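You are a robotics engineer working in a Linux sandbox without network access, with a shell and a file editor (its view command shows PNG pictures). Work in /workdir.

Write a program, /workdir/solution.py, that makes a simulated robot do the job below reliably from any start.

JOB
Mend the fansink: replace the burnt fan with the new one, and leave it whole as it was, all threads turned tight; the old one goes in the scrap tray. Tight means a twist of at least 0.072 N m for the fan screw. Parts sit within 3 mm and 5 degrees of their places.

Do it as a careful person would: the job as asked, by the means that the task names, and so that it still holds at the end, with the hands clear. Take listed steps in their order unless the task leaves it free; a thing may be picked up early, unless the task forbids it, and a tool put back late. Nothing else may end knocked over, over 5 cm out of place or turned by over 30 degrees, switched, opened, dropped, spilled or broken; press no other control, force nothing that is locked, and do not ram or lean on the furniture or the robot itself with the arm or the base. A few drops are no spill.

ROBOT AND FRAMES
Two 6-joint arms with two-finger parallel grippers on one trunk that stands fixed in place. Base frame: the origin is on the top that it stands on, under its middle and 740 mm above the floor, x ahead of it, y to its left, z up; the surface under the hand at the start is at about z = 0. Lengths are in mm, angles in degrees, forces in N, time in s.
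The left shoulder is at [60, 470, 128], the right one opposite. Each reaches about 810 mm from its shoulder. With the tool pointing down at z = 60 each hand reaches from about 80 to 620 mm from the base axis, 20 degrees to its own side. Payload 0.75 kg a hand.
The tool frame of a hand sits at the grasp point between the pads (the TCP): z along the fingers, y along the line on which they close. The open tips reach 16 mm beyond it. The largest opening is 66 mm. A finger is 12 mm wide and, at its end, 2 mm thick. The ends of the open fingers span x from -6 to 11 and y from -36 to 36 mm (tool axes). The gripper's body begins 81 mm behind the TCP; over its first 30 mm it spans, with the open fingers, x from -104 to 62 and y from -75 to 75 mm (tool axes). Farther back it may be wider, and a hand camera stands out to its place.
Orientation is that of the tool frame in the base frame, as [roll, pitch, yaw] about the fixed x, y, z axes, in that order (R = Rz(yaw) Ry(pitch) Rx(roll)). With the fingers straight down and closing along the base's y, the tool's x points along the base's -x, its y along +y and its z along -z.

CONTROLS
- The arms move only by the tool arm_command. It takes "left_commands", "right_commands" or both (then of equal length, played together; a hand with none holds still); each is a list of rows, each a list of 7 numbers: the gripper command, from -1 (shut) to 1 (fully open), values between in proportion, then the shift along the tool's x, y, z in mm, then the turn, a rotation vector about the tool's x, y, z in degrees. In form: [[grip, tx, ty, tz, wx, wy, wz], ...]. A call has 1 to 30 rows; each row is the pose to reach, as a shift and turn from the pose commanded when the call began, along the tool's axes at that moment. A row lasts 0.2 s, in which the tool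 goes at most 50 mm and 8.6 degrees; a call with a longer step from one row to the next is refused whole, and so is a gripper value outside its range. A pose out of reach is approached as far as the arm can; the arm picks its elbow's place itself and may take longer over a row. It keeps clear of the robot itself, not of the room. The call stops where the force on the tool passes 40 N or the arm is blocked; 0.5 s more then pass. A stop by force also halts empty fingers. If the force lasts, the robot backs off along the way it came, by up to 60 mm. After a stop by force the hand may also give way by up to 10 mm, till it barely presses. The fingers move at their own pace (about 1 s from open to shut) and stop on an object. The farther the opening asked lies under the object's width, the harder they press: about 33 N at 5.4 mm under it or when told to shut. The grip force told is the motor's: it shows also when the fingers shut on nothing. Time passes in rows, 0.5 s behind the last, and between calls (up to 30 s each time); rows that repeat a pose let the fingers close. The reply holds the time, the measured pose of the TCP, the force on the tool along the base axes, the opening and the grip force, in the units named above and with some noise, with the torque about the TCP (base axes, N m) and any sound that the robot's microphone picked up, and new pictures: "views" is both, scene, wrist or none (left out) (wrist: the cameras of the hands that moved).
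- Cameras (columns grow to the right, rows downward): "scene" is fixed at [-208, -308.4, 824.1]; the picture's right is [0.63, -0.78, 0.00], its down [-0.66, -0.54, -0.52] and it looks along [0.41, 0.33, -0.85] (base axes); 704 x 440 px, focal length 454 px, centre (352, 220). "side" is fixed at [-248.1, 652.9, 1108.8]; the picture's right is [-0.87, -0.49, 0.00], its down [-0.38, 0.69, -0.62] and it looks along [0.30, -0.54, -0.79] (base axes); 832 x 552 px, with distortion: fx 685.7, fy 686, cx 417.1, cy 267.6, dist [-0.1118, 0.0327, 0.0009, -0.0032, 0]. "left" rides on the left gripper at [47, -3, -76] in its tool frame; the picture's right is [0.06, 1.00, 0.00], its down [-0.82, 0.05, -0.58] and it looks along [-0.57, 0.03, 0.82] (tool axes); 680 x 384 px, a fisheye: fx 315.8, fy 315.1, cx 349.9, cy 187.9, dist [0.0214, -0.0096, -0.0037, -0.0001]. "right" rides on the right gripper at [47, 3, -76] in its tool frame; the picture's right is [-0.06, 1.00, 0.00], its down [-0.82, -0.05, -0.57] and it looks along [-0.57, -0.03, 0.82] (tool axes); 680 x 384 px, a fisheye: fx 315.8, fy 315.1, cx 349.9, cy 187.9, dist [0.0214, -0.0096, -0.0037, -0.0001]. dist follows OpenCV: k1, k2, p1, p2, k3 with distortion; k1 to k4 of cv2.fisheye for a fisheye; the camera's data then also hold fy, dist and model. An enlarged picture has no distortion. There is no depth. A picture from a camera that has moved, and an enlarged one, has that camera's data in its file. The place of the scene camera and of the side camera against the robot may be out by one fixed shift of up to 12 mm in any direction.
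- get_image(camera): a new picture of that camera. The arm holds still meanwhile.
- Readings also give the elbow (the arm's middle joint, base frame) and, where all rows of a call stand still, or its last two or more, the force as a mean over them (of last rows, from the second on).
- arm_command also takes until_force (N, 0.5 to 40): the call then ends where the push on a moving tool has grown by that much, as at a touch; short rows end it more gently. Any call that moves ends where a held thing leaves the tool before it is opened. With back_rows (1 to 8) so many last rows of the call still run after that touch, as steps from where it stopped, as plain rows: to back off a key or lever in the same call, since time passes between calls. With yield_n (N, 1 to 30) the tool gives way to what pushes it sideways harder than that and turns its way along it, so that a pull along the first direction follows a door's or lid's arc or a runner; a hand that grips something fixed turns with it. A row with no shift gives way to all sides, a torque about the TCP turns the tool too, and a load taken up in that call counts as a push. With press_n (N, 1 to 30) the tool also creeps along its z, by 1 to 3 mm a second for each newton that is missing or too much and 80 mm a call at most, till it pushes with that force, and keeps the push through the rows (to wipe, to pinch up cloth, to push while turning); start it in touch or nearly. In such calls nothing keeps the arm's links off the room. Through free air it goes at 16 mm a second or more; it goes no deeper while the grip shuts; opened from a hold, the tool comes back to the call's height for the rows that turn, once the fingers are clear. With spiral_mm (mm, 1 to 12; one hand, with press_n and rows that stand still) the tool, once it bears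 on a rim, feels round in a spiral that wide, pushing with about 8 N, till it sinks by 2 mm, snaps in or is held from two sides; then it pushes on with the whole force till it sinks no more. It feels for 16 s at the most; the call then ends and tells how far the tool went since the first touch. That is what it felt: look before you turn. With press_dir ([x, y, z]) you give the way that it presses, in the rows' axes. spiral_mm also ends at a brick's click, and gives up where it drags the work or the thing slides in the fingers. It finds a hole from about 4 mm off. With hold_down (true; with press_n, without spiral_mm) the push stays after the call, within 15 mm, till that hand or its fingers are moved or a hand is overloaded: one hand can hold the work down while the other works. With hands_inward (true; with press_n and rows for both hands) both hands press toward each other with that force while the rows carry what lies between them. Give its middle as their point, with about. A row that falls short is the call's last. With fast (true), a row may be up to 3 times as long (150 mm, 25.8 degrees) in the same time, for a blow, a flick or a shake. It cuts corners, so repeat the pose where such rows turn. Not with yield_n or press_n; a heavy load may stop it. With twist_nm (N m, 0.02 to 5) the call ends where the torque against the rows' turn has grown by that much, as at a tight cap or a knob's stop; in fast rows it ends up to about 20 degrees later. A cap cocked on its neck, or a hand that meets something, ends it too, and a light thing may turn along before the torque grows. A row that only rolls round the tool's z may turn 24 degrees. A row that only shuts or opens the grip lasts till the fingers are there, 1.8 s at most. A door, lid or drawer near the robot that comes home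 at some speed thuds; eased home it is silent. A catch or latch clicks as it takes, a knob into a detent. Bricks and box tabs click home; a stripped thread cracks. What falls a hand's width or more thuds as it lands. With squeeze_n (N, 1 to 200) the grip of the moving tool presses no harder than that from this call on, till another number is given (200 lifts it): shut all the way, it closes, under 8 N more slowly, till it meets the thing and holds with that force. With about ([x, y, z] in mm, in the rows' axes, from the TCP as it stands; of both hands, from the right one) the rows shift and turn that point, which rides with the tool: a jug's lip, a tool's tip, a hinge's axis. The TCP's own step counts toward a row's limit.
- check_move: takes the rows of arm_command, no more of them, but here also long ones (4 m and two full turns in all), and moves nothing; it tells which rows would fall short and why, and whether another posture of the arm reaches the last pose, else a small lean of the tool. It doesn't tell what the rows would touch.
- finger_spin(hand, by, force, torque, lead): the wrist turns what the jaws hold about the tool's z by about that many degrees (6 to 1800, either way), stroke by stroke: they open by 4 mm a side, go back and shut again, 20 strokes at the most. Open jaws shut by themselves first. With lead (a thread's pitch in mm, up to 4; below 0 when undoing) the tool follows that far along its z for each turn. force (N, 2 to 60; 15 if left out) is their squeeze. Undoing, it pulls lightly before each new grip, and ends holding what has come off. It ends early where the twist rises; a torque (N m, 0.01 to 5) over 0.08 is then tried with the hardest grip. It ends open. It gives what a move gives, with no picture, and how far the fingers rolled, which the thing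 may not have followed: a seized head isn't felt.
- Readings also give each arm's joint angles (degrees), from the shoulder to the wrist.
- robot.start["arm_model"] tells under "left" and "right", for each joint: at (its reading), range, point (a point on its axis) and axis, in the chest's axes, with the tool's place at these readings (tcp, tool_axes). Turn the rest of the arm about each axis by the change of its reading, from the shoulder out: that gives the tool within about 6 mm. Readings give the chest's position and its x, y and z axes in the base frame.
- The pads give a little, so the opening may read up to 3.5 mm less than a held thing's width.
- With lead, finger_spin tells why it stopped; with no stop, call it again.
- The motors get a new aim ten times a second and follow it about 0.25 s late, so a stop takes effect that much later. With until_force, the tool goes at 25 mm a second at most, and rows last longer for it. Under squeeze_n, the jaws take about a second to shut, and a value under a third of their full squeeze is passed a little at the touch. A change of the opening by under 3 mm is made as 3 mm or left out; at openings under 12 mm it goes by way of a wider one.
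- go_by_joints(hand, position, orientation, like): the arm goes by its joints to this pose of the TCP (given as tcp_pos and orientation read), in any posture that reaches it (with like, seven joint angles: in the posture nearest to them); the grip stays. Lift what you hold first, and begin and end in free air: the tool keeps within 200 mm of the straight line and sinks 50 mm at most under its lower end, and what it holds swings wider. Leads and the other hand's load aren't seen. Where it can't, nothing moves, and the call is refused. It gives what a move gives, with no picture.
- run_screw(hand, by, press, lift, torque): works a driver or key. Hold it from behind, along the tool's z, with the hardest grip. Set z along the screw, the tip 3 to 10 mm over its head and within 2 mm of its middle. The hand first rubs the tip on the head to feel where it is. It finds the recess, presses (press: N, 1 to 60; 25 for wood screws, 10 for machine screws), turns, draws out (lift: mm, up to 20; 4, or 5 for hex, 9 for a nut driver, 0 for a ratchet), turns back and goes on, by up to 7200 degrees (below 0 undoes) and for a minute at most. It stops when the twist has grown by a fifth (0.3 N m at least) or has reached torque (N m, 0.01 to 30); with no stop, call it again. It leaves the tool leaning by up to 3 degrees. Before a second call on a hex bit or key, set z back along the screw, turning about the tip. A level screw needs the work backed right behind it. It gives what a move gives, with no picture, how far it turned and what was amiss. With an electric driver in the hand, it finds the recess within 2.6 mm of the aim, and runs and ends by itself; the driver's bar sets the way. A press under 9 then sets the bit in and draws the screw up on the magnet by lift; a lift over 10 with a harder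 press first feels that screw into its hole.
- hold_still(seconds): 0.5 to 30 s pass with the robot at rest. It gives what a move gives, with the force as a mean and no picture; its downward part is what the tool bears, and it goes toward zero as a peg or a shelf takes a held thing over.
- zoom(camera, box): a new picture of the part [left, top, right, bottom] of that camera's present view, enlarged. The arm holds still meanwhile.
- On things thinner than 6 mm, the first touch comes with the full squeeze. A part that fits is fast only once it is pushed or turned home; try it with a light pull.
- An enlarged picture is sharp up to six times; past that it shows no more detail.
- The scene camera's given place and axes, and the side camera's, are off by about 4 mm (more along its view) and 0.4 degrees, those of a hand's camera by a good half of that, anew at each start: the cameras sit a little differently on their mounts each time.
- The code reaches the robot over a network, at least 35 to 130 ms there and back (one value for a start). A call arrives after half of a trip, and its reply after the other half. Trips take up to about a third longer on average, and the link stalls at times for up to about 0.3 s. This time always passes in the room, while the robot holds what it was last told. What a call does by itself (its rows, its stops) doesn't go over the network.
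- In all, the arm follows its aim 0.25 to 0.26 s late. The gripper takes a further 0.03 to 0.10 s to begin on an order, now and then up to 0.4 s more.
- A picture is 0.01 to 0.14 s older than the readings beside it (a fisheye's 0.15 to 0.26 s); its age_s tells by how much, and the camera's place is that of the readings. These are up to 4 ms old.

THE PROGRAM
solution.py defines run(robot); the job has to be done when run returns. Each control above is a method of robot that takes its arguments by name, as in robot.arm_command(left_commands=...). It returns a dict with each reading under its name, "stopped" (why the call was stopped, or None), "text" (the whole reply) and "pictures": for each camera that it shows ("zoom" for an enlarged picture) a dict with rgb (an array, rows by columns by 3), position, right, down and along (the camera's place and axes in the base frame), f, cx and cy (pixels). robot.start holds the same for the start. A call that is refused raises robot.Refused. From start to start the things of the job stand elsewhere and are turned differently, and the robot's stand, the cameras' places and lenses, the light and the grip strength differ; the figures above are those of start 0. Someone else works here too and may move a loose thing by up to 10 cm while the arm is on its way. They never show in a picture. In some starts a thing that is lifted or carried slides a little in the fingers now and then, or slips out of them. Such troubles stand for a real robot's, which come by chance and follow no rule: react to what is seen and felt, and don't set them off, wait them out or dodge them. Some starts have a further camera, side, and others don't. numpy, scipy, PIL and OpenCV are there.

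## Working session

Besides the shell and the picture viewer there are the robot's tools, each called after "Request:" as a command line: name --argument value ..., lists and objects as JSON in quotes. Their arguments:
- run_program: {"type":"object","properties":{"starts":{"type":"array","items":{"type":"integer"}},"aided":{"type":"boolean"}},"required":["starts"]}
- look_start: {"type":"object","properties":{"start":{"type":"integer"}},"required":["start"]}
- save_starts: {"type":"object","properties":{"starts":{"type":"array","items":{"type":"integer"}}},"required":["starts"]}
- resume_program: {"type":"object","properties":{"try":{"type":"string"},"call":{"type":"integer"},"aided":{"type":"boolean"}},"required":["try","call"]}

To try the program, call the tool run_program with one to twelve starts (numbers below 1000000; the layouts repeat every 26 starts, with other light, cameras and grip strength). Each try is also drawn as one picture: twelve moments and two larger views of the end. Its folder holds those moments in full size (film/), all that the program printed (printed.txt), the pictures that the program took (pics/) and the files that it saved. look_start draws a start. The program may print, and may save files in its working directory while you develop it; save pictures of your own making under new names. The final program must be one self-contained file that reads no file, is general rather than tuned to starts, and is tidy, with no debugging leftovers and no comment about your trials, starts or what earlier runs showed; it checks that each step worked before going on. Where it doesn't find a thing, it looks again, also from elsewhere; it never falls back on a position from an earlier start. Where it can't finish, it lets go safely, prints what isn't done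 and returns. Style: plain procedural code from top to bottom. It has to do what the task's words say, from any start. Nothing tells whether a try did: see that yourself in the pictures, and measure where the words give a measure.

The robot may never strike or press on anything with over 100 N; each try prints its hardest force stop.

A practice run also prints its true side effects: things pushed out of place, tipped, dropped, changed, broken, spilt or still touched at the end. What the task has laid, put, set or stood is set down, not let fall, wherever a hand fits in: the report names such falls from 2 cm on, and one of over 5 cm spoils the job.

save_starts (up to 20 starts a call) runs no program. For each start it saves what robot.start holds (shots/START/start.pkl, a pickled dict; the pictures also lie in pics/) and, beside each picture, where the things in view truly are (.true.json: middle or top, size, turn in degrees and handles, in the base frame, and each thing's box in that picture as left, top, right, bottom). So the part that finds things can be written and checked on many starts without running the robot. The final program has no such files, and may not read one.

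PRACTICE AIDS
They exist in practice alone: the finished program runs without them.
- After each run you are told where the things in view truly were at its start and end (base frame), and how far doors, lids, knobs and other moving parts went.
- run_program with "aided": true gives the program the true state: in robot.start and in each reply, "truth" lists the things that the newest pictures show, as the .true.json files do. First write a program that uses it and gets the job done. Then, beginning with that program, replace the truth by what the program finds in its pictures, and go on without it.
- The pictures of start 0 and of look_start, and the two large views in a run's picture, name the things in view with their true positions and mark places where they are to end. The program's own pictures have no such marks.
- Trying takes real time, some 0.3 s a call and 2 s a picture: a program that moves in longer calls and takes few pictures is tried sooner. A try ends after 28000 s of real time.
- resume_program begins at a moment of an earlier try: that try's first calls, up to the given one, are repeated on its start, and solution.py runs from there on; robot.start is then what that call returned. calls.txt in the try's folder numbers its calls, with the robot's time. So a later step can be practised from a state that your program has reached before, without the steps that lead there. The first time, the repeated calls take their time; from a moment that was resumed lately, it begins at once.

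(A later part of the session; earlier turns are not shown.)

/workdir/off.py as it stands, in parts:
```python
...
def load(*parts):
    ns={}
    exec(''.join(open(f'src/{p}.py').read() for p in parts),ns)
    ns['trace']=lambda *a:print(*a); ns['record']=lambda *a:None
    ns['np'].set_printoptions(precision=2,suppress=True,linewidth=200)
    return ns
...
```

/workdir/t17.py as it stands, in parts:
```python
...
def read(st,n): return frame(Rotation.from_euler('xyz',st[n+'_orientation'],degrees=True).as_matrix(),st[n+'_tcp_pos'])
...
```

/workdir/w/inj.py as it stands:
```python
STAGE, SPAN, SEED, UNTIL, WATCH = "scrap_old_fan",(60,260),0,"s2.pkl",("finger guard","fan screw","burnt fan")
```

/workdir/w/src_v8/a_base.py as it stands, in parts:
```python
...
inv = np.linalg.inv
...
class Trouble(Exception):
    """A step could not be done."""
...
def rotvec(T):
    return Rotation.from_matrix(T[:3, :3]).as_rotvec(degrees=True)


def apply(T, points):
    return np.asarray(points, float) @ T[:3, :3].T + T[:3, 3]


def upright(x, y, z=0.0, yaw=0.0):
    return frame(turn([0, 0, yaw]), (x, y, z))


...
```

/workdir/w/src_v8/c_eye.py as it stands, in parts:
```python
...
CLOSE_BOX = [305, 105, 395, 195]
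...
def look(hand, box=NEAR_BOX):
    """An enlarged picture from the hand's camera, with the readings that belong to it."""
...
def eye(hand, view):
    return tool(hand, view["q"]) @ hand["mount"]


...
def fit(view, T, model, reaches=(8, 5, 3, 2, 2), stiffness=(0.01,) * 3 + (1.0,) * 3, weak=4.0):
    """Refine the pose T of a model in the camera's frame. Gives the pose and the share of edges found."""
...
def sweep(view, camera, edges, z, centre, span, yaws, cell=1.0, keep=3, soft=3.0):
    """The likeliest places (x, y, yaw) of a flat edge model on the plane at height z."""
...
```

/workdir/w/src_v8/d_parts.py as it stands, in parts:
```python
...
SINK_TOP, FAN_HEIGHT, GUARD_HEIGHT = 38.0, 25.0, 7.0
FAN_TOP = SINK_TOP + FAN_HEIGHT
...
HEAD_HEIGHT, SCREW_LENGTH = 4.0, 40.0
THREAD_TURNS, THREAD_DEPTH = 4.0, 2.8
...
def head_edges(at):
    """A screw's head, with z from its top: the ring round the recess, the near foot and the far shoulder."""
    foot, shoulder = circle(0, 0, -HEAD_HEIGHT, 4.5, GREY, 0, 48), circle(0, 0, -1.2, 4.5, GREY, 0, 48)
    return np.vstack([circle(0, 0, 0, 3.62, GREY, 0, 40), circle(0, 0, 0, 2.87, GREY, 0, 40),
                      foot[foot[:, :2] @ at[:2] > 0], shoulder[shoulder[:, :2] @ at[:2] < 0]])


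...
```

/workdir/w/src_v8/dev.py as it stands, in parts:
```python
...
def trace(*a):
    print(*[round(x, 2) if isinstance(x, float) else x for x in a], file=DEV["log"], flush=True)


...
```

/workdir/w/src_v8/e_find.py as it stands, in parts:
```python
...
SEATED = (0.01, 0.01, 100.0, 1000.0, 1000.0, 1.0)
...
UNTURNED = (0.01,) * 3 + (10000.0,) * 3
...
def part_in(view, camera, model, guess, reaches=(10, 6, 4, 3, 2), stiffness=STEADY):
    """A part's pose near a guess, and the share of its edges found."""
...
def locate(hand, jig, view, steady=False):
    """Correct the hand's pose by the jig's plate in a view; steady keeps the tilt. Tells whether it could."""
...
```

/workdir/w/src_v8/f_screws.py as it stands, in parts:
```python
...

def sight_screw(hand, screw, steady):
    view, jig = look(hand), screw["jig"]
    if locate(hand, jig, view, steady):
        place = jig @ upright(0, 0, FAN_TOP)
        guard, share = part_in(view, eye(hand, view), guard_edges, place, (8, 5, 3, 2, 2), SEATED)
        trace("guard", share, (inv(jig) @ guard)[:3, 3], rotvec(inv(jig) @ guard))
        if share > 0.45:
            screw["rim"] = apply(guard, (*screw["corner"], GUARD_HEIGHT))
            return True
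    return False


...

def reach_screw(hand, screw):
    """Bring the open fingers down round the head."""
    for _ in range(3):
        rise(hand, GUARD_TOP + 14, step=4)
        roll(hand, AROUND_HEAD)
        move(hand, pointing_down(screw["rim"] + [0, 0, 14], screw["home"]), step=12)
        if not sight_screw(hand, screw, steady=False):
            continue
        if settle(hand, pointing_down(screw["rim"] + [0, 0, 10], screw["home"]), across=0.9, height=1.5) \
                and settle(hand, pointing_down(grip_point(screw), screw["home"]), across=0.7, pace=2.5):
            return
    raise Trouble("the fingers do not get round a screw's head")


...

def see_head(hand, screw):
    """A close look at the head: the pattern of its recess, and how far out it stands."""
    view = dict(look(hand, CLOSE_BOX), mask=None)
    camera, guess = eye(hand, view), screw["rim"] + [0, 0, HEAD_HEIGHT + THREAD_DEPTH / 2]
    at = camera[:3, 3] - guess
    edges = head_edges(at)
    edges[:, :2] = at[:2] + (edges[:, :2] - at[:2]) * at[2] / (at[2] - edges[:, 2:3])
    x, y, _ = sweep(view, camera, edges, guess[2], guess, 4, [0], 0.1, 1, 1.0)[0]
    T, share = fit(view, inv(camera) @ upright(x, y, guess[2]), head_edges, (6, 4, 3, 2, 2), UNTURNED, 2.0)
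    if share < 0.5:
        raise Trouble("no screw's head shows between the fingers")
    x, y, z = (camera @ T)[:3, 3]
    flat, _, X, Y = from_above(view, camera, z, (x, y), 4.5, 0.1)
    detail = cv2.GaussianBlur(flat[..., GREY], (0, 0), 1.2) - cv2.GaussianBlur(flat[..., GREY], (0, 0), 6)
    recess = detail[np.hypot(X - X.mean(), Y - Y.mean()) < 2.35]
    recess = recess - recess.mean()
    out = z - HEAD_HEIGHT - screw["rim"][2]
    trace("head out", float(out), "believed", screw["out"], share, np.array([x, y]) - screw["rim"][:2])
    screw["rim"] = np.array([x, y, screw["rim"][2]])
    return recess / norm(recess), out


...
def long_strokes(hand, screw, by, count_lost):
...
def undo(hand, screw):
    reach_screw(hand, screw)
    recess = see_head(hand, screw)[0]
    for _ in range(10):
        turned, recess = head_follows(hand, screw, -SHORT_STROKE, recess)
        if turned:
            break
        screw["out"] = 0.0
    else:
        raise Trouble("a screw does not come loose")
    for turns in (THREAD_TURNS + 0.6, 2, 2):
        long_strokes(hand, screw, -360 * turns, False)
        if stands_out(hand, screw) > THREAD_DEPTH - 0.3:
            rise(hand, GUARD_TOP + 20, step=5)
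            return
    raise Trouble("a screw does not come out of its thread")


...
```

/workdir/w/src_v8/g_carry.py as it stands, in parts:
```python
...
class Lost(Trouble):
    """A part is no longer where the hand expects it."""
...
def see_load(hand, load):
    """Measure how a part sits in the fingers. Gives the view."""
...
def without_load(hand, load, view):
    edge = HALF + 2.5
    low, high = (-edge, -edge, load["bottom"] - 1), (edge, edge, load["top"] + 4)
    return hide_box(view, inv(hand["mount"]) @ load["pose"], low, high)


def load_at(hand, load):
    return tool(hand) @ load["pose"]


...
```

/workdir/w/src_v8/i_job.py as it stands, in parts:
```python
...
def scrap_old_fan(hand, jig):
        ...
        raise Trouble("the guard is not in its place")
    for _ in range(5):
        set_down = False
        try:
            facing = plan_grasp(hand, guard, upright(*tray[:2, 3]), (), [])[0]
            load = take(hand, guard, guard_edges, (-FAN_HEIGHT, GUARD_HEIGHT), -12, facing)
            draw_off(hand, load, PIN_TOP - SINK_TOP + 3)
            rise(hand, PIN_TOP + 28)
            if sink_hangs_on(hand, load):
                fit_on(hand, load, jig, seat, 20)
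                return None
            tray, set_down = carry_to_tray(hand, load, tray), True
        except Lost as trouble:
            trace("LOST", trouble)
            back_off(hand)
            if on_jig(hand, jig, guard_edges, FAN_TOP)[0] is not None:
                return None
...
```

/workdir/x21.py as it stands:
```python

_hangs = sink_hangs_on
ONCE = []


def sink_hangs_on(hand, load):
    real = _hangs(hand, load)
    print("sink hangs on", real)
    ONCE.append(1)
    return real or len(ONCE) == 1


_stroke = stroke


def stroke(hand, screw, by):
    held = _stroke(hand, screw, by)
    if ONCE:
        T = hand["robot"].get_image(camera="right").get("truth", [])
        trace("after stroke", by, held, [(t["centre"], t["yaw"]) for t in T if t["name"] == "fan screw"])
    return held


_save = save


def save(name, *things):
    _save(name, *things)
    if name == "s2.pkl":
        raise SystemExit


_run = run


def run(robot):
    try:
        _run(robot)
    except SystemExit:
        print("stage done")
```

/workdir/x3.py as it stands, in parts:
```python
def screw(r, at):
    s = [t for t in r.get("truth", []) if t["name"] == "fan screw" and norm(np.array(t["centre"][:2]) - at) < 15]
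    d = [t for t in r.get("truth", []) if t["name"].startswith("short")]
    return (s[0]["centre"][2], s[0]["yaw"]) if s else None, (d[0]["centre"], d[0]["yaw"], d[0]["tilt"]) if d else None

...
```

Request:
run_program --starts '[159,152]' --aided true

```text
start 159: the program ran to its end; ended at 385 s after 318 calls; force stops 0; side effects: none; picture: runs/076_start159/film.png
truly, at the start (base frame, mm): server heat sink middle [110.0, 0.0, 39.0], turned -90.0 degrees; new fan middle [150.0, -161.0, 13.0], turned 67.0 degrees; finger guard middle [110.0, 0.0, 66.0], turned -90.0 degrees; fan screw middle [134.0, -25.0, 54.0], turned -90.0 degrees; burnt fan middle [110.0, 0.0, 51.0], turned -90.0 degrees; scrap tray top [25.0, 174.0, 4.0], turned -74.0 degrees; cold plate leaflet middle [336.0, -210.0, 133.0], turned 90.0 degrees; fansink leaflet middle [292.0, 292.0, 133.0], turned -93.0 degrees; copper base plate middle [580.0, -160.0, 9.0], turned 90.0 degrees; manifold block middle [580.0, -305.0, 8.0], turned 90.0 degrees; dust cap middle [535.0, 171.0, 10.0], turned 90.0 degrees; dust cap middle [535.0, 229.0, 10.0], turned 90.0 degrees; hex driver middle [602.0, 340.0, 69.0], turned 90.0 degrees; fibre gasket middle [685.0, -160.0, 18.0], turned 90.0 degrees; scrap tray middle [25.0, 174.0, 18.0], turned -74.0 degrees; hose fitting middle [615.0, 176.0, 23.0], turned 90.0 degrees
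truly, at the end (base frame, mm): server heat sink middle [110.0, 0.0, 39.0], turned -90.0 degrees; new fan middle [150.0, -161.0, 13.0], turned 67.0 degrees; finger guard middle [110.0, -1.0, 67.0], turned -90.0 degrees; fan screw middle [85.0, 24.0, 57.0], turned 162.0 degrees; fan screw middle [134.0, -25.0, 57.0], turned 151.0 degrees; burnt fan middle [110.0, -1.0, 51.0], turned -90.0 degrees; scrap tray top [25.0, 174.0, 4.0], turned -74.0 degrees; short cross screwdriver middle [-10.0, -233.0, 69.0], turned -90.0 degrees; fansink leaflet middle [292.0, 292.0, 133.0], turned -93.0 degrees; scrap tray middle [25.0, 174.0, 18.0], turned -74.0 degrees; cold plate leaflet middle [336.0, -210.0, 133.0], turned 90.0 degrees
sink hangs on False
Stopped: a screw does not come loose. Not done: undo the screws and put the burnt fan in the scrap tray, fit the new fan, put the guard back, run the screws in, tighten the screws and put the screwdriver back.

start 152: the program ran to its end; ended at 388 s after 326 calls; force stops 0; side effects: none; picture: runs/076_start152/film.png
truly, at the start (base frame, mm): server heat sink middle [110.0, 0.0, 39.0], turned -90.0 degrees; new fan middle [124.0, -143.0, 13.0], turned -119.0 degrees; finger guard middle [110.0, 0.0, 66.0], turned -90.0 degrees; burnt fan middle [110.0, 0.0, 51.0], turned -90.0 degrees; scrap tray top [49.0, 245.0, 4.0], turned -68.0 degrees; fansink leaflet middle [306.0, 294.0, 133.0], turned -84.0 degrees; cold plate leaflet middle [336.0, -210.0, 133.0], turned 90.0 degrees; dust cap middle [535.0, 171.0, 10.0], turned 90.0 degrees; manifold block middle [580.0, -305.0, 8.0], turned 90.0 degrees; scrap tray middle [49.0, 245.0, 18.0], turned -68.0 degrees; hex driver middle [601.0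, 341.0, 69.0], turned 90.0 degrees; hose fitting middle [615.0, 176.0, 23.0], turned 90.0 degrees; hose fitting middle [615.0, 224.0, 23.0], turned 90.0 degrees; copper base plate middle [580.0, -160.0, 9.0], turned 90.0 degrees
truly, at the end (base frame, mm): server heat sink middle [110.0, 0.0, 39.0], turned -90.0 degrees; new fan middle [124.0, -143.0, 13.0], turned -119.0 degrees; finger guard middle [110.0, 0.0, 67.0], turned -89.0 degrees; fan screw middle [85.0, 24.0, 57.0], turned 130.0 degrees; fan screw middle [135.0, -24.0, 57.0], turned 165.0 degrees; burnt fan middle [110.0, 0.0, 51.0], turned -90.0 degrees; scrap tray top [49.0, 245.0, 4.0], turned -68.0 degrees; short cross screwdriver middle [-10.0, -233.0, 69.0], turned -90.0 degrees; fansink leaflet middle [306.0, 294.0, 133.0], turned -84.0 degrees; scrap tray middle [49.0, 245.0, 18.0], turned -68.0 degrees; cold plate leaflet middle [336.0, -210.0, 133.0], turned 90.0 degrees
sink hangs on False
Stopped: a screw does not come loose. Not done: undo the screws and put the burnt fan in the scrap tray, fit the new fan, put the guard back, run the screws in, tighten the screws and put the screwdriver back.
```

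```bash
cd /workdir; for s in 159 152; do awk '/^fins/{f=1} f' runs/076_start$s/log.txt | grep -E "^(fins|after stroke|alike|head out|stroke)" | cut -c1-170 | head -14; done; grep -h "^stroke" runs/076_start159/log.txt | sed -n 1,13p | cut -c1-150; grep -h "^fins" runs/0[5-7]*/log.txt | tr -d '[],' | awk '{m=$2; if($3>m)m=$3; if($4>m)m=$4; printf "%.2f ", m}'
```

```text
fins [0.1694915254237288, 0.26229508196721313, 0.2222222222222222]
head out 3.27 believed 0.0 0.73 [0.14 0.39]
stroke -32.0 True miss [-0.77  1.14 -0.52] w 7.8 32.8 [('screw', 134, -25, 57, 151, 0)]
after stroke -32.0 True [([85.0, 24.0, 57.0], 162.0), ([134.0, -25.0, 57.0], 151.0)]
head out 3.62 believed 0.06 0.77 [-0.1   0.06]
alike 0.86
stroke -32.0 True miss [ 0.97 -1.21  0.5 ] w 7.8 32.5 [('screw', 85, 24, 57, 163, 0), ('screw', 134, -25, 57, 151, 0)]
after stroke -32.0 True [([85.0, 24.0, 57.0], 163.0), ([134.0, -25.0, 57.0], 151.0)]
head out 3.81 believed 0.06 0.79 [0.02 0.45]
alike 0.87
stroke -32.0 True miss [ 0.14  0.02 -0.1 ] w 7.8 32.6 [('screw', 85, 24, 57, 163, 0), ('screw', 135, -24, 57, 151, 0)]
after stroke -32.0 True [([85.0, 24.0, 57.0], 163.0), ([135.0, -24.0, 57.0], 151.0)]
head out 3.77 believed 0.06 0.79 [-0.16  0.27]
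alike 0.95
fins [0.08, 0.23255813953488372, 0.13636363636363635]
head out 3.93 believed 0.0 0.84 [0.1  0.77]
stroke -32.0 True miss [-0.38 -0.15  0.27] w 7.9 24.0 [('screw', 135, -25, 57, 165, 0)]
after stroke -32.0 True [([85.0, 24.0, 57.0], 130.0), ([135.0, -25.0, 57.0], 165.0)]
head out 3.57 believed 0.06 0.88 [ 0.32 -0.02]
alike 0.98
stroke -32.0 True miss [-0.02 -0.6  -0.33] w 7.9 24.4 [('screw', 85, 24, 57, 130, 0), ('screw', 135, -25, 57, 165, 0)]
after stroke -32.0 True [([85.0, 24.0, 57.0], 130.0), ([135.0, -25.0, 57.0], 165.0)]
head out 3.83 believed 0.06 0.88 [0.22 0.62]
alike 0.95
stroke -32.0 True miss [ 0.24  0.02 -0.52] w 7.9 23.7 [('screw', 85, 24, 57, 130, 0), ('screw', 135, -25, 57, 165, 0)]
after stroke -32.0 True [([85.0, 24.0, 57.0], 130.0), ([135.0, -25.0, 57.0], 165.0)]
head out 3.79 believed 0.06 0.86 [-0.27 -0.3 ]
alike 0.94
stroke -32.0 True miss [-0.4   0.04 -0.7 ] w 7.4 33.3 [('screw', 135, -25, 54, -59, 0)]
stroke -165.6 True miss [-0.22  0.56 -1.07] w 7.3 33.0 [('screw', 135, -25, 54, 106, 0)]
stroke -165.6 True miss [-0.16  0.54 -0.82] w 7.4 33.0 [('screw', 135, -24, 55, -89, 0)]
stroke -165.6 True miss [ 0.01 -0.27 -0.97] w 7.4 32.9 [('screw', 135, -24, 55, 76, 0)]
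stroke -165.6 True miss [ 0.18  0.24 -0.01] w 7.7 33.0 [('screw', 134, -25, 55, -120, 0)]
stroke -165.6 True miss [ 0.22  1.18 -0.28] w 7.7 32.8 [('screw', 134, -24, 56, 45, 0)]
stroke -165.6 True miss [ 0.03  0.61 -0.41] w 7.8 33.1 [('screw', 134, -24, 56, -150, 0)]
stroke -165.6 True miss [-0.32  0.06 -0.72] w 7.7 33.1 [('screw', 135, -24, 57, 15, 0)]
stroke -165.6 True miss [ 0.    0.4  -0.67] w 7.7 33.1 [('screw', 135, -24, 57, 180, 0)]
stroke -165.6 True miss [ 0.    0.17 -0.68] w 7.8 33.1 [('screw', 135, -24, 57, -17, 0)]
stroke -165.6 True miss [-0.07  0.48 -0.81] w 7.8 32.6 [('screw', 135, -25, 57, 148, 0)]
stroke -32.0 True miss [ 0.24 -0.83  0.07] w 7.3 33.2 [('screw', 85, 25, 54, -72, 0), ('screw', 134, -25, 57, 148, 0)]
stroke -32.0 True miss [ 0.14  0.69 -0.05] w 7.6 32.9 [('screw', 85, 25, 54, -41, 0), ('screw', 135, -25, 57, 148, 0)]
0.17 0.22 0.19 0.14 0.18 0.19 0.13 0.15 0.24 0.16 0.12 0.24 0.00 0.17 0.08 0.22 0.15 0.18 0.23 0.15 0.22 0.15 0.17 0.14 0.19 0.18 0.17 0.17 0.15 0.15 0.16 0.23 0.15 0.39 0.15 0.13 0.29 0.24 0.02 0.16 0.16 0.17 0.20 0.21 0.26 0.16 0.17 0.11 0.10 0.08 0.19 0.20 0.25 0.14 0.00 0.18 0.16 0.17 0.19 0.02 0.18 0.10 0.16 0.00 0.18 0.14 0.14 0.13 0.22 0.11 0.23 0.26 
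```

```bash
cd /workdir; python3 - <<'E'
def sub(path, a, b):
    s=open(path).read(); assert s.count(a)==1,(path,a,s.count(a)); open(path,'w').write(s.replace(a,b))
sub('src/f_screws.py','''    reach_screw(hand, screw)
    recess = see_head(hand, screw)[0]
    for _ in range(10):
''','''    reach_screw(hand, screw)
    recess, out = see_head(hand, screw)
    if out > THREAD_DEPTH - 0.7:                       # caught on its thread's start, it only turns inward
        screw["out"] = THREAD_DEPTH
        long_strokes(hand, screw, 480, True)
        recess = see_head(hand, screw)[0]
    for _ in range(10):
''')
sub('src/f_screws.py','''        if turned:
            break
        screw["out"] = 0.0
''','''        if turned:
            break
''')
sub('src/i_job.py','''def sink_hangs_on(hand, load):
    """Whether the heat sink's fins show under the lifted fan."""
    view = without_load(hand, load, see_load(hand, load))
    sinks = [load["pose"] @ upright(0, 0, -FAN_TOP - below) for below in (0, THREAD_DEPTH / 2, THREAD_DEPTH)]
    trace("fins", [part_in(view, hand["mount"], fin_edges, sink, (4, 3, 2), SEATED)[1] for sink in sinks])
    return any(part_in(view, hand["mount"], fin_edges, sink, (4, 3, 2), SEATED)[1] > 0.42 for sink in sinks)
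''','''def sink_hangs_on(hand, load, jig):
    """Whether the heat sink's fins show right under the lifted fan, and not down in the jig."""
    view = without_load(hand, load, see_load(hand, load))
    locate(hand, jig, view, steady=True)
    sinks = [load_at(hand, load) @ upright(0, 0, -FAN_TOP - below) for below in (0, THREAD_DEPTH / 2, THREAD_DEPTH)]
    *hanging, in_jig = (part_in(view, eye(hand, view), fin_edges, sink, (4, 3, 2), SEATED)[1] for sink in [*sinks, jig])
    trace("fins", hanging, in_jig)
    return max(hanging) > max(0.35, in_jig)
''')
sub('src/i_job.py','if sink_hangs_on(hand, load):','if sink_hangs_on(hand, load, jig):')
E
python3 - <<'E'
s=open('/workdir/x21.py').read()
s=s.replace('''def sink_hangs_on(hand, load):
    real = _hangs(hand, load)''','''def sink_hangs_on(hand, load, jig):
    real = _hangs(hand, load, jig)''')
s+='''

_undo = undo


def undo(hand, screw):
    mode = int(abs(hand["robot"].start["left_tcp_pos"][0]) * 10) % 3
    print("mode", mode, end="; ")
    if not ONCE and (mode == 1 or mode == 2 and screw["corner"][0] > 0):
        return
    _undo(hand, screw)
'''
open('/workdir/x21.py','w').write(s)
E
./mk.sh x21.py
```

```text
undefined set() unused []
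```

Request:
run_program --starts '[159,152,133,148,141,137]' --aided true

```text
start 159: the program ran to its end; ended at 496 s after 402 calls; force stops 0; side effects: none; picture: runs/077_start159/film.png
truly, at the start (base frame, mm): server heat sink middle [110.0, 0.0, 39.0], turned -90.0 degrees; new fan middle [150.0, -161.0, 13.0], turned 67.0 degrees; finger guard middle [110.0, 0.0, 66.0], turned -90.0 degrees; fan screw middle [134.0, -25.0, 54.0], turned -90.0 degrees; burnt fan middle [110.0, 0.0, 51.0], turned -90.0 degrees; scrap tray top [25.0, 174.0, 4.0], turned -74.0 degrees; cold plate leaflet middle [336.0, -210.0, 133.0], turned 90.0 degrees; fansink leaflet middle [292.0, 292.0, 133.0], turned -93.0 degrees; copper base plate middle [580.0, -160.0, 9.0], turned 90.0 degrees; manifold block middle [580.0, -305.0, 8.0], turned 90.0 degrees; dust cap middle [535.0, 171.0, 10.0], turned 90.0 degrees; dust cap middle [535.0, 229.0, 10.0], turned 90.0 degrees; hex driver middle [602.0, 340.0, 69.0], turned 90.0 degrees; fibre gasket middle [685.0, -160.0, 18.0], turned 90.0 degrees; scrap tray middle [25.0, 174.0, 18.0], turned -74.0 degrees; hose fitting middle [615.0, 176.0, 23.0], turned 90.0 degrees
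truly, at the end (base frame, mm): server heat sink middle [110.0, 0.0, 39.0], turned -90.0 degrees; new fan middle [150.0, -161.0, 13.0], turned 67.0 degrees; finger guard middle [27.0, 172.0, 33.0], turned -90.0 degrees; fan screw middle [2.0, 197.0, 24.0], turned -95.0 degrees; fan screw middle [51.0, 148.0, 24.0], turned 151.0 degrees; burnt fan middle [27.0, 172.0, 17.0], turned -90.0 degrees; scrap tray top [25.0, 174.0, 4.0], turned -74.0 degrees; short cross screwdriver middle [-10.0, -233.0, 69.0], turned -90.0 degrees; fansink leaflet middle [292.0, 292.0, 133.0], turned -93.0 degrees; scrap tray middle [25.0, 174.0, 18.0], turned -74.0 degrees; cold plate leaflet middle [336.0, -210.0, 133.0], turned 90.0 degrees
mode 2; mode 2; sink hangs on True
mode 2; mode 2; sink hangs on False
stage done

start 152: the program ran to its end; ended at 497 s after 411 calls; force stops 0; side effects: none; picture: runs/077_start152/film.png
truly, at the start (base frame, mm): server heat sink middle [110.0, 0.0, 39.0], turned -90.0 degrees; new fan middle [124.0, -143.0, 13.0], turned -119.0 degrees; finger guard middle [110.0, 0.0, 66.0], turned -90.0 degrees; burnt fan middle [110.0, 0.0, 51.0], turned -90.0 degrees; scrap tray top [49.0, 245.0, 4.0], turned -68.0 degrees; fansink leaflet middle [306.0, 294.0, 133.0], turned -84.0 degrees; cold plate leaflet middle [336.0, -210.0, 133.0], turned 90.0 degrees; dust cap middle [535.0, 171.0, 10.0], turned 90.0 degrees; manifold block middle [580.0, -305.0, 8.0], turned 90.0 degrees; scrap tray middle [49.0, 245.0, 18.0], turned -68.0 degrees; hex driver middle [601.0, 341.0, 69.0], turned 90.0 degrees; hose fitting middle [615.0, 176.0, 23.0], turned 90.0 degrees; hose fitting middle [615.0, 224.0, 23.0], turned 90.0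 degrees; copper base plate middle [580.0, -160.0, 9.0], turned 90.0 degrees
truly, at the end (base frame, mm): server heat sink middle [110.0, 0.0, 39.0], turned -90.0 degrees; new fan middle [124.0, -143.0, 13.0], turned -119.0 degrees; finger guard middle [48.0, 243.0, 33.0], turned -91.0 degrees; fan screw middle [24.0, 268.0, 24.0], turned -104.0 degrees; fan screw middle [72.0, 218.0, 24.0], turned 126.0 degrees; burnt fan middle [48.0, 243.0, 17.0], turned -91.0 degrees; scrap tray top [49.0, 245.0, 4.0], turned -68.0 degrees; short cross screwdriver middle [-10.0, -233.0, 69.0], turned -90.0 degrees; fansink leaflet middle [306.0, 294.0, 133.0], turned -84.0 degrees; scrap tray middle [49.0, 245.0, 18.0], turned -68.0 degrees; cold plate leaflet middle [336.0, -210.0, 133.0], turned 90.0 degrees
mode 2; mode 2; sink hangs on True
mode 2; mode 2; sink hangs on False
stage done

start 133: the program ran to its end; ended at 403 s after 374 calls; force stops 0; side effects: none; picture: runs/077_start133/film.png
truly, at the start (base frame, mm): server heat sink middle [110.0, 0.0, 39.0], turned -90.0 degrees; new fan middle [150.0, -161.0, 13.0], turned 67.0 degrees; finger guard middle [110.0, 0.0, 66.0], turned -90.0 degrees; fan screw middle [85.0, 24.0, 54.0], turned -90.0 degrees; fan screw middle [134.0, -25.0, 54.0], turned -90.0 degrees; burnt fan middle [110.0, 0.0, 51.0], turned -90.0 degrees; scrap tray top [25.0, 174.0, 4.0], turned -74.0 degrees; fansink leaflet middle [295.0, 291.0, 133.0], turned -93.0 degrees; cold plate leaflet middle [336.0, -210.0, 133.0], turned 90.0 degrees; dust cap middle [535.0, 171.0, 10.0], turned 90.0 degrees; dust cap middle [535.0, 229.0, 10.0], turned 90.0 degrees; short cross screwdriver middle [-10.0, -233.0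, 69.0], turned -90.0 degrees; hex driver middle [601.0, 341.0, 69.0], turned 90.0 degrees; hose fitting middle [615.0, 176.0, 23.0], turned 90.0 degrees; scrap tray middle [25.0, 174.0, 18.0], turned -74.0 degrees; hose fitting middle [615.0, 224.0, 23.0], turned 90.0 degrees
truly, at the end (base frame, mm): server heat sink middle [110.0, 0.0, 39.0], turned -90.0 degrees; new fan middle [150.0, -161.0, 13.0], turned 67.0 degrees; finger guard middle [27.0, 172.0, 33.0], turned -91.0 degrees; fan screw middle [4.0, 197.0, 24.0], turned 136.0 degrees; fan screw middle [52.0, 148.0, 24.0], turned 151.0 degrees; burnt fan middle [27.0, 172.0, 17.0], turned -91.0 degrees; scrap tray top [25.0, 174.0, 4.0], turned -74.0 degrees; short cross screwdriver middle [-10.0, -233.0, 69.0], turned -90.0 degrees; fansink leaflet middle [295.0, 291.0, 133.0], turned -93.0 degrees; scrap tray middle [25.0, 174.0, 18.0], turned -74.0 degrees; cold plate leaflet middle [336.0, -210.0, 133.0], turned 90.0 degrees
mode 1; mode 1; sink hangs on True
mode 1; mode 1; sink hangs on False
stage done

start 148: the program ran to its end; ended at 602 s after 467 calls; force stops 0; side effects: none; picture: runs/077_start148/film.png
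truly, at the start (base frame, mm): server heat sink middle [110.0, -50.0, 39.0], turned -90.0 degrees; new fan middle [144.0, -185.0, 13.0], turned 48.0 degrees; finger guard middle [110.0, -50.0, 66.0], turned -90.0 degrees; fan screw middle [85.0, -26.0, 54.0], turned -90.0 degrees; fan screw middle [134.0, -75.0, 54.0], turned -90.0 degrees; burnt fan middle [110.0, -50.0, 51.0], turned -90.0 degrees; scrap tray top [92.0, 199.0, 4.0], turned -116.0 degrees; cold plate leaflet middle [343.0, -262.0, 133.0], turned 91.0 degrees; fansink leaflet middle [312.0, 258.0, 133.0], turned -91.0 degrees; dust cap middle [535.0, 121.0, 10.0], turned 90.0 degrees; scrap tray middle [92.0, 199.0, 18.0], turned -116.0 degrees; dust cap middle [535.0, 179.0, 10.0], turned 90.0 degrees; short cross screwdriver middle [-10.0, -283.0, 69.0], turned -90.0 degrees; hose fitting middle [615.0, 126.0, 23.0], turned 90.0 degrees; copper base plate middle [580.0, -210.0, 9.0], turned 90.0 degrees; hex driver middle [602.0, 290.0, 69.0], turned 90.0 degrees
truly, at the end (base frame, mm): server heat sink middle [110.0, -50.0, 39.0], turned -90.0 degrees; new fan middle [144.0, -185.0, 13.0], turned 48.0 degrees; finger guard middle [93.0, 196.0, 33.0], turned -90.0 degrees; fan screw middle [68.0, 221.0, 24.0], turned -118.0 degrees; fan screw middle [117.0, 172.0, 24.0], turned -83.0 degrees; burnt fan middle [93.0, 196.0, 17.0], turned -90.0 degrees; scrap tray top [92.0, 199.0, 4.0], turned -116.0 degrees; short cross screwdriver middle [-10.0, -283.0, 69.0], turned -90.0 degrees; fansink leaflet middle [312.0, 258.0, 133.0], turned -91.0 degrees; scrap tray middle [92.0, 199.0, 18.0], turned -116.0 degrees; cold plate leaflet middle [343.0, -262.0, 133.0], turned 91.0 degrees
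mode 0; mode 0; sink hangs on False
mode 0; mode 0; sink hangs on False
stage done

start 141: the program ran to its end; ended at 603 s after 477 calls; force stops 0; side effects: none; picture: runs/077_start141/film.png
truly, at the start (base frame, mm): server heat sink middle [110.0, 0.0, 39.0], turned -90.0 degrees; new fan middle [114.0, -269.0, 13.0], turned 38.0 degrees; finger guard middle [110.0, 0.0, 66.0], turned -90.0 degrees; fan screw middle [86.0, 24.0, 54.0], turned -90.0 degrees; burnt fan middle [110.0, 0.0, 51.0], turned -90.0 degrees; scrap tray top [60.0, 229.0, 4.0], turned -112.0 degrees; cold plate leaflet middle [336.0, -210.0, 133.0], turned 90.0 degrees; fansink leaflet middle [298.0, 258.0, 133.0], turned -93.0 degrees; dust cap middle [535.0, 171.0, 10.0], turned 90.0 degrees; dust cap middle [535.0, 229.0, 10.0], turned 90.0 degrees; copper base plate middle [580.0, -160.0, 9.0], turned 90.0 degrees; hose fitting middle [615.0, 176.0, 23.0], turned 90.0 degrees; hose fitting middle [615.0, 224.0, 23.0], turned 90.0 degrees; manifold block middle [580.0, -305.0, 8.0], turned 90.0 degrees; hex driver middle [602.0, 340.0, 69.0], turned 90.0 degrees; socket screw middle [695.0, 155.0, 18.0], turned 90.0 degrees
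truly, at the end (base frame, mm): server heat sink middle [110.0, 0.0, 39.0], turned -90.0 degrees; new fan middle [114.0, -269.0, 13.0], turned 38.0 degrees; finger guard middle [62.0, 229.0, 33.0], turned -89.0 degrees; fan screw middle [38.0, 253.0, 24.0], turned -72.0 degrees; fan screw middle [87.0, 205.0, 24.0], turned -83.0 degrees; burnt fan middle [63.0, 229.0, 17.0], turned -89.0 degrees; scrap tray top [60.0, 229.0, 4.0], turned -112.0 degrees; short cross screwdriver middle [-10.0, -233.0, 69.0], turned -90.0 degrees; fansink leaflet middle [298.0, 258.0, 133.0], turned -93.0 degrees; scrap tray middle [60.0, 229.0, 18.0], turned -112.0 degrees; cold plate leaflet middle [336.0, -210.0, 133.0], turned 90.0 degrees
mode 0; mode 0; sink hangs on False
mode 0; mode 0; sink hangs on False
stage done

start 137: the program ran to its end; ended at 658 s after 546 calls; force stops 0; side effects: none; picture: runs/077_start137/film.png
truly, at the start (base frame, mm): server heat sink middle [110.0, 0.0, 39.0], turned -90.0 degrees; new fan middle [162.0, -193.0, 13.0], turned -78.0 degrees; finger guard middle [110.0, 0.0, 66.0], turned -90.0 degrees; fan screw middle [86.0, 24.0, 54.0], turned -90.0 degrees; fan screw middle [134.0, -25.0, 54.0], turned -90.0 degrees; burnt fan middle [110.0, 0.0, 51.0], turned -90.0 degrees; scrap tray top [22.0, 255.0, 4.0], turned -102.0 degrees; fansink leaflet middle [276.0, 320.0, 133.0], turned -96.0 degrees; cold plate leaflet middle [336.0, -210.0, 133.0], turned 90.0 degrees; dust cap middle [535.0, 229.0, 10.0], turned 90.0 degrees; dust cap middle [535.0, 171.0, 10.0], turned 90.0 degrees; hex driver middle [602.0, 340.0, 69.0], turned 90.0 degrees; hose fitting middle [615.0, 224.0, 23.0], turned 90.0 degrees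; hose fitting middle [615.0, 176.0, 23.0], turned 90.0 degrees; short cross screwdriver middle [-10.0, -233.0, 69.0], turned -90.0 degrees; scrap tray middle [22.0, 255.0, 18.0], turned -102.0 degrees
truly, at the end (base frame, mm): server heat sink middle [110.0, 0.0, 39.0], turned -90.0 degrees; new fan middle [162.0, -193.0, 13.0], turned -78.0 degrees; finger guard middle [22.0, 252.0, 33.0], turned -90.0 degrees; fan screw middle [-2.0, 275.0, 24.0], turned -111.0 degrees; fan screw middle [47.0, 226.0, 24.0], turned -72.0 degrees; burnt fan middle [22.0, 252.0, 17.0], turned -90.0 degrees; scrap tray top [22.0, 255.0, 4.0], turned -102.0 degrees; short cross screwdriver middle [-10.0, -233.0, 69.0], turned -90.0 degrees; fansink leaflet middle [276.0, 320.0, 133.0], turned -96.0 degrees; scrap tray middle [22.0, 255.0, 18.0], turned -102.0 degrees; cold plate leaflet middle [336.0, -210.0, 133.0], turned 90.0 degrees
mode 0; mode 0; sink hangs on False
mode 0; mode 0; sink hangs on False
stage done
```

```bash
cd /workdir; for f in runs/077_*/log.txt; do echo "$f: $(grep -h '^fins' $f | python3 -c "
import sys,re
print([[round(float(x),2) for x in re.findall(r'[0-9.]+',l)] for l in sys.stdin])")"; done; grep -h "^head out" runs/0[67]*/log.txt | awk '$5=="0.0"{print $3}' | sort -n | awk '{a[NR]=$1} END{print NR; for(i=1;i<=NR;i+=int(NR/25)+1) printf "%s ",a[i]; print a[NR]}'
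```

```text
runs/077_start133/log.txt: [[1.0, 0.44, 0.61, 0.17], [0.09, 0.14, 0.15, 1.0]]
runs/077_start137/log.txt: [[0.2, 0.23, 0.26, 1.0], [0.14, 0.1, 0.23, 1.0]]
runs/077_start141/log.txt: [[0.08, 0.19, 0.11, 1.0], [0.09, 0.14, 0.12, 1.0]]
runs/077_start148/log.txt: [[0.14, 0.15, 0.21, 1.0], [0.1, 0.09, 0.1, 1.0]]
runs/077_start152/log.txt: [[0.59, 0.48, 0.58, 0.21], [0.12, 0.23, 0.12, 1.0]]
runs/077_start159/log.txt: [[1.0, 0.47, 0.65, 0.26], [0.31, 0.24, 0.22, 1.0]]
148
-0.39 -0.12 -0.03 0.06 0.1 0.12 0.14 0.15 0.2 0.26 0.28 0.31 0.32 0.34 0.36 0.38 0.41 0.42 0.45 0.49 0.55 0.62 0.8 3.62 3.82 4.06
```

```bash
cd /workdir; cat > marg.py <<'E'
import glob,re,numpy as np,collections
D=collections.defaultdict(list)
for f in glob.glob('runs/0[5-7]*/log.txt'):
    if int(f[5:8])<55: continue
    for l in open(f):
        if l.startswith('DROP'): break
        w=l.split()
        try:
            if l.startswith('head out'): D['head (0.5)'].append((float(w[5]),f))
            elif l.startswith('locate'): D['locate (0.68)'].append((float(w[1]),f))
            elif l.startswith('guard '): D['sight guard (0.45)'].append((float(w[1]),f))
            elif l.startswith('on jig'): D['on jig '+w[2]+' (0.56)'].append((float(w[3]),f))
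            elif l.startswith('closely'): D['closely '+w[1]].append((float(w[2]),f))
            elif l.startswith('seek'): m=re.match(r'seek (.*?) ([0-9.]+) \[',l); D['seek '+m[1]].append((float(m[2]),f))
            elif l.startswith('take ') and w[1]!='tumbled': D['take (0.5)'].append((float(w[1]),f))
            elif l.startswith('load'): D['load (0.42)'].append((float(w[1]),f))
            elif l.startswith('driver '): D['driver (0.7)'].append((float(w[1]),f))
            elif l.startswith('standing'): D['standing (0.55)'].append((float(w[1]),f))
            elif l.startswith('held driver'): D['held driver (0.45)'].append((float(w[2]),f))
            elif l.startswith('hole'): D['hole (0.6)'].append((float(w[1]),f))
            elif l.startswith('aim'): D['aim (0.45)'].append((float(w[1]),f))
            elif l.startswith('mount'): D['mount (0.7)'].append((float(w[2]),f))
            elif l.startswith('ring'): D['ring (0.4)'].append((float(w[1]),f))
            elif l.startswith('jig '): D['jig (0.8)'].append((float(w[1]),f))
            elif l.startswith('survey'): D['survey (0.7)'].append((float(w[1]),f))
            elif l.startswith('alike'): D['alike'].append((float(w[1]),f))
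        except Exception as e: pass
for k,v in sorted(D.items()):
    a=np.array(sorted(x[0] for x in v))
    print(k,len(a),'low',a[:6],'p5/50',np.percentile(a,[5,50]).round(2))
print(np.histogram([x[0] for x in D['alike']],np.arange(0.3,1.01,0.05))[0])
E
python3 marg.py
```

```text
aim (0.45) 121 low [0.59 0.61 0.62 0.64 0.65 0.66] p5/50 [0.66 0.79]
alike 458 low [-0.17 -0.11 -0.11 -0.04 -0.03  0.02] p5/50 [0.12 0.52]
closely fan_edges 48 low [0.89 0.95 0.95 0.96 0.97 0.98] p5/50 [0.95 0.99]
closely guard_edges 96 low [0.78 0.78 0.79 0.79 0.82 0.83] p5/50 [0.83 0.9 ]
driver (0.7) 29 low [0.82 0.82 0.84 0.87 0.87 0.87] p5/50 [0.83 0.9 ]
head (0.5) 990 low [0.69 0.73 0.73 0.73 0.73 0.74] p5/50 [0.8  0.91]
held driver (0.45) 324 low [0.57 0.57 0.58 0.58 0.6  0.6 ] p5/50 [0.63 0.72]
hole (0.6) 29 low [1. 1. 1. 1. 1. 1.] p5/50 [1. 1.]
jig (0.8) 83 low [0.98 0.99 1.   1.   1.   1.  ] p5/50 [1. 1.]
load (0.42) 636 low [0.26 0.34 0.36 0.36 0.39 0.44] p5/50 [0.59 0.73]
locate (0.68) 1207 low [0.88 0.92 0.94 0.94 0.94 0.94] p5/50 [0.97 1.  ]
mount (0.7) 656 low [0.59 0.6  0.84 0.85 0.85 0.85] p5/50 [0.89 1.  ]
on jig fan_edges (0.56) 52 low [0.26 0.27 0.28 0.28 0.41 0.42] p5/50 [0.28 0.88]
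on jig guard_edges (0.56) 238 low [0.6  0.64 0.64 0.65 0.66 0.67] p5/50 [0.69 0.76]
ring (0.4) 50 low [1. 1. 1. 1. 1. 1.] p5/50 [1. 1.]
seek new fan 52 low [0.23 0.27 0.33 0.4  0.85 0.85] p5/50 [0.37 0.93]
seek scrap tray 89 low [0.86 0.95 0.95 0.95 0.97 0.97] p5/50 [0.97 0.99]
sight guard (0.45) 532 low [0.32 0.37 0.43 0.43 0.45 0.46] p5/50 [0.55 0.66]
standing (0.55) 87 low [0.76 0.78 0.78 0.78 0.78 0.79] p5/50 [0.78 0.88]
survey (0.7) 83 low [0.88 0.93 0.93 0.94 0.95 0.95] p5/50 [0.95 0.98]
take (0.5) 183 low [0.03 0.04 0.56 0.6  0.63 0.63] p5/50 [0.65 0.76]
[22 34 46 46 48 27 18 14  4  7  5 13 11 97]
```

```bash
cd /workdir; for f in runs/0[5-7]*/log.txt; do awk -v F=$f '/^look/{L=$0} /^guard /&&$2<0.48{print substr(F,6,13), $0, "|", L}' $f; done | cut -c1-190 | head -14; cat runs/0[6-7]*/log.txt | grep "^guard " | python3 -c "
import sys,re,numpy as np
A=np.array([[float(x) for x in re.findall(r'-?[0-9.]+',l)][:7] for l in sys.stdin]); print(A.shape, np.percentile(A[:,1:3],[0,1,50,99,100],axis=0).round(1).T)"
```

```text
055_start81/l guard 0.43 [ 0.12  0.23 62.97] [ 0.   -0.    0.03] | look 42 t 456.2 right tip [138.92 -14.4   82.86] facing 99.98 w 16.3
055_start85/l guard 0.46 [ 0.34  0.08 63.01] [ 0.   -0.   -0.06] | look 41 t 416.8 right tip [131.05 -13.62  84.02] facing 100.03 w 15.7
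056_start89/l guard 0.45 [-1.06 -0.4  63.05] [ 0.   -0.   -0.15] | look 52 t 617.0 right tip [88.11 24.49 71.78] facing -93.82 w 16.3
066_start9/lo guard 0.37 [-0.28  0.4  62.94] [ 0.   -0.    0.03] | look 8 t 111.8 right tip [140.21 -29.39  73.12] facing 100.64 w 15.8
071_start9/lo guard 0.32 [-1.14  2.72 63.04] [ 0.   -0.   -0.06] | look 13 t 227.5 right tip [89.   19.48 72.66] facing -92.89 w 15.8
077_start148/ guard 0.43 [ 0.03 -2.3  62.97] [ 0.   -0.   -0.13] | look 29 t 394.0 right tip [141.4  -85.48  72.88] facing 100.78 w 15.8
(325, 7) [[-1.3 -1.1 -0.2  0.5  0.6]
 [-2.3 -1.  -0.2  0.7  2.7]]
```

```bash
cd /workdir; python3 - <<'E'
def sub(path, a, b):
    s=open(path).read(); assert s.count(a)==1,(path,a,s.count(a)); open(path,'w').write(s.replace(a,b))
sub('src/f_screws.py','''def sight_screw(hand, screw, steady):
    view, jig = look(hand), screw["jig"]
    if locate(hand, jig, view, steady):
        place = jig @ upright(0, 0, FAN_TOP)
        guard, share = part_in(view, eye(hand, view), guard_edges, place, (8, 5, 3, 2, 2), SEATED)
        trace("guard", share, (inv(jig) @ guard)[:3, 3], rotvec(inv(jig) @ guard))
        if share > 0.45:
            screw["rim"] = apply(guard, (*screw["corner"], GUARD_HEIGHT))
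            return True
    return False
''','''def sight_screw(hand, screw, steady):
    """Take the hand's bearings from the jig, and the screw's place from the guard. Tells whether the jig showed."""
    view, jig = look(hand), screw["jig"]
    if not locate(hand, jig, view, steady):
        return False
    guard, share = part_in(view, eye(hand, view), guard_edges, jig @ upright(0, 0, FAN_TOP), (8, 5, 3, 2, 2), SEATED)
    trace("guard", share, (inv(jig) @ guard)[:3, 3], rotvec(inv(jig) @ guard))
    if share > 0.45:
        screw["rim"] = apply(guard, (*screw["corner"], GUARD_HEIGHT))
    return True
''')
sub('src/g_carry.py','''        if share < 0.5:
            raise Lost("a part is not where it was")''','''        if share < 0.42:
            raise Lost("a part is not where it was")''')
sub('src/f_screws.py','''def see_head(hand, screw):
    """A close look at the head: the pattern of its recess, and how far out it stands."""
    view = dict(look(hand, CLOSE_BOX), mask=None)
    camera, guess = eye(hand, view), screw["rim"] + [0, 0, HEAD_HEIGHT + THREAD_DEPTH / 2]
    at = camera[:3, 3] - guess
    edges = head_edges(at)
    edges[:, :2] = at[:2] + (edges[:, :2] - at[:2]) * at[2] / (at[2] - edges[:, 2:3])
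    x, y, _ = sweep(view, camera, edges, guess[2], guess, 4, [0], 0.1, 1, 1.0)[0]
    T, share = fit(view, inv(camera) @ upright(x, y, guess[2]), head_edges, (6, 4, 3, 2, 2), UNTURNED, 2.0)
    if share < 0.5:
        raise Trouble("no screw's head shows between the fingers")
''','''def see_head(hand, screw):
    """A close look at the head: the pattern of its recess, and how far out it stands."""
    for _ in range(3):
        view = dict(look(hand, CLOSE_BOX), mask=None)
        camera, guess = eye(hand, view), screw["rim"] + [0, 0, HEAD_HEIGHT + THREAD_DEPTH / 2]
        at = camera[:3, 3] - guess
        edges = head_edges(at)
        edges[:, :2] = at[:2] + (edges[:, :2] - at[:2]) * at[2] / (at[2] - edges[:, 2:3])
        x, y, _ = sweep(view, camera, edges, guess[2], guess, 4, [0], 0.1, 1, 1.0)[0]
        T, share = fit(view, inv(camera) @ upright(x, y, guess[2]), head_edges, (6, 4, 3, 2, 2), UNTURNED, 2.0)
        if share > 0.5:
            break
        reach_screw(hand, screw)
    else:
        raise Trouble("no screw's head shows between the fingers")
''')
E
echo 'STAGE, SPAN, SEED, UNTIL, WATCH = "scrap_old_fan",(4,60),3,"s2.pkl",("finger guard","fan screw","burnt fan")' > w/inj.py; ./mk.sh "w/inj.py x20.py"; cp -r src w/src_v9
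```

```text
undefined {'zlib', 'inspect'} unused []
```

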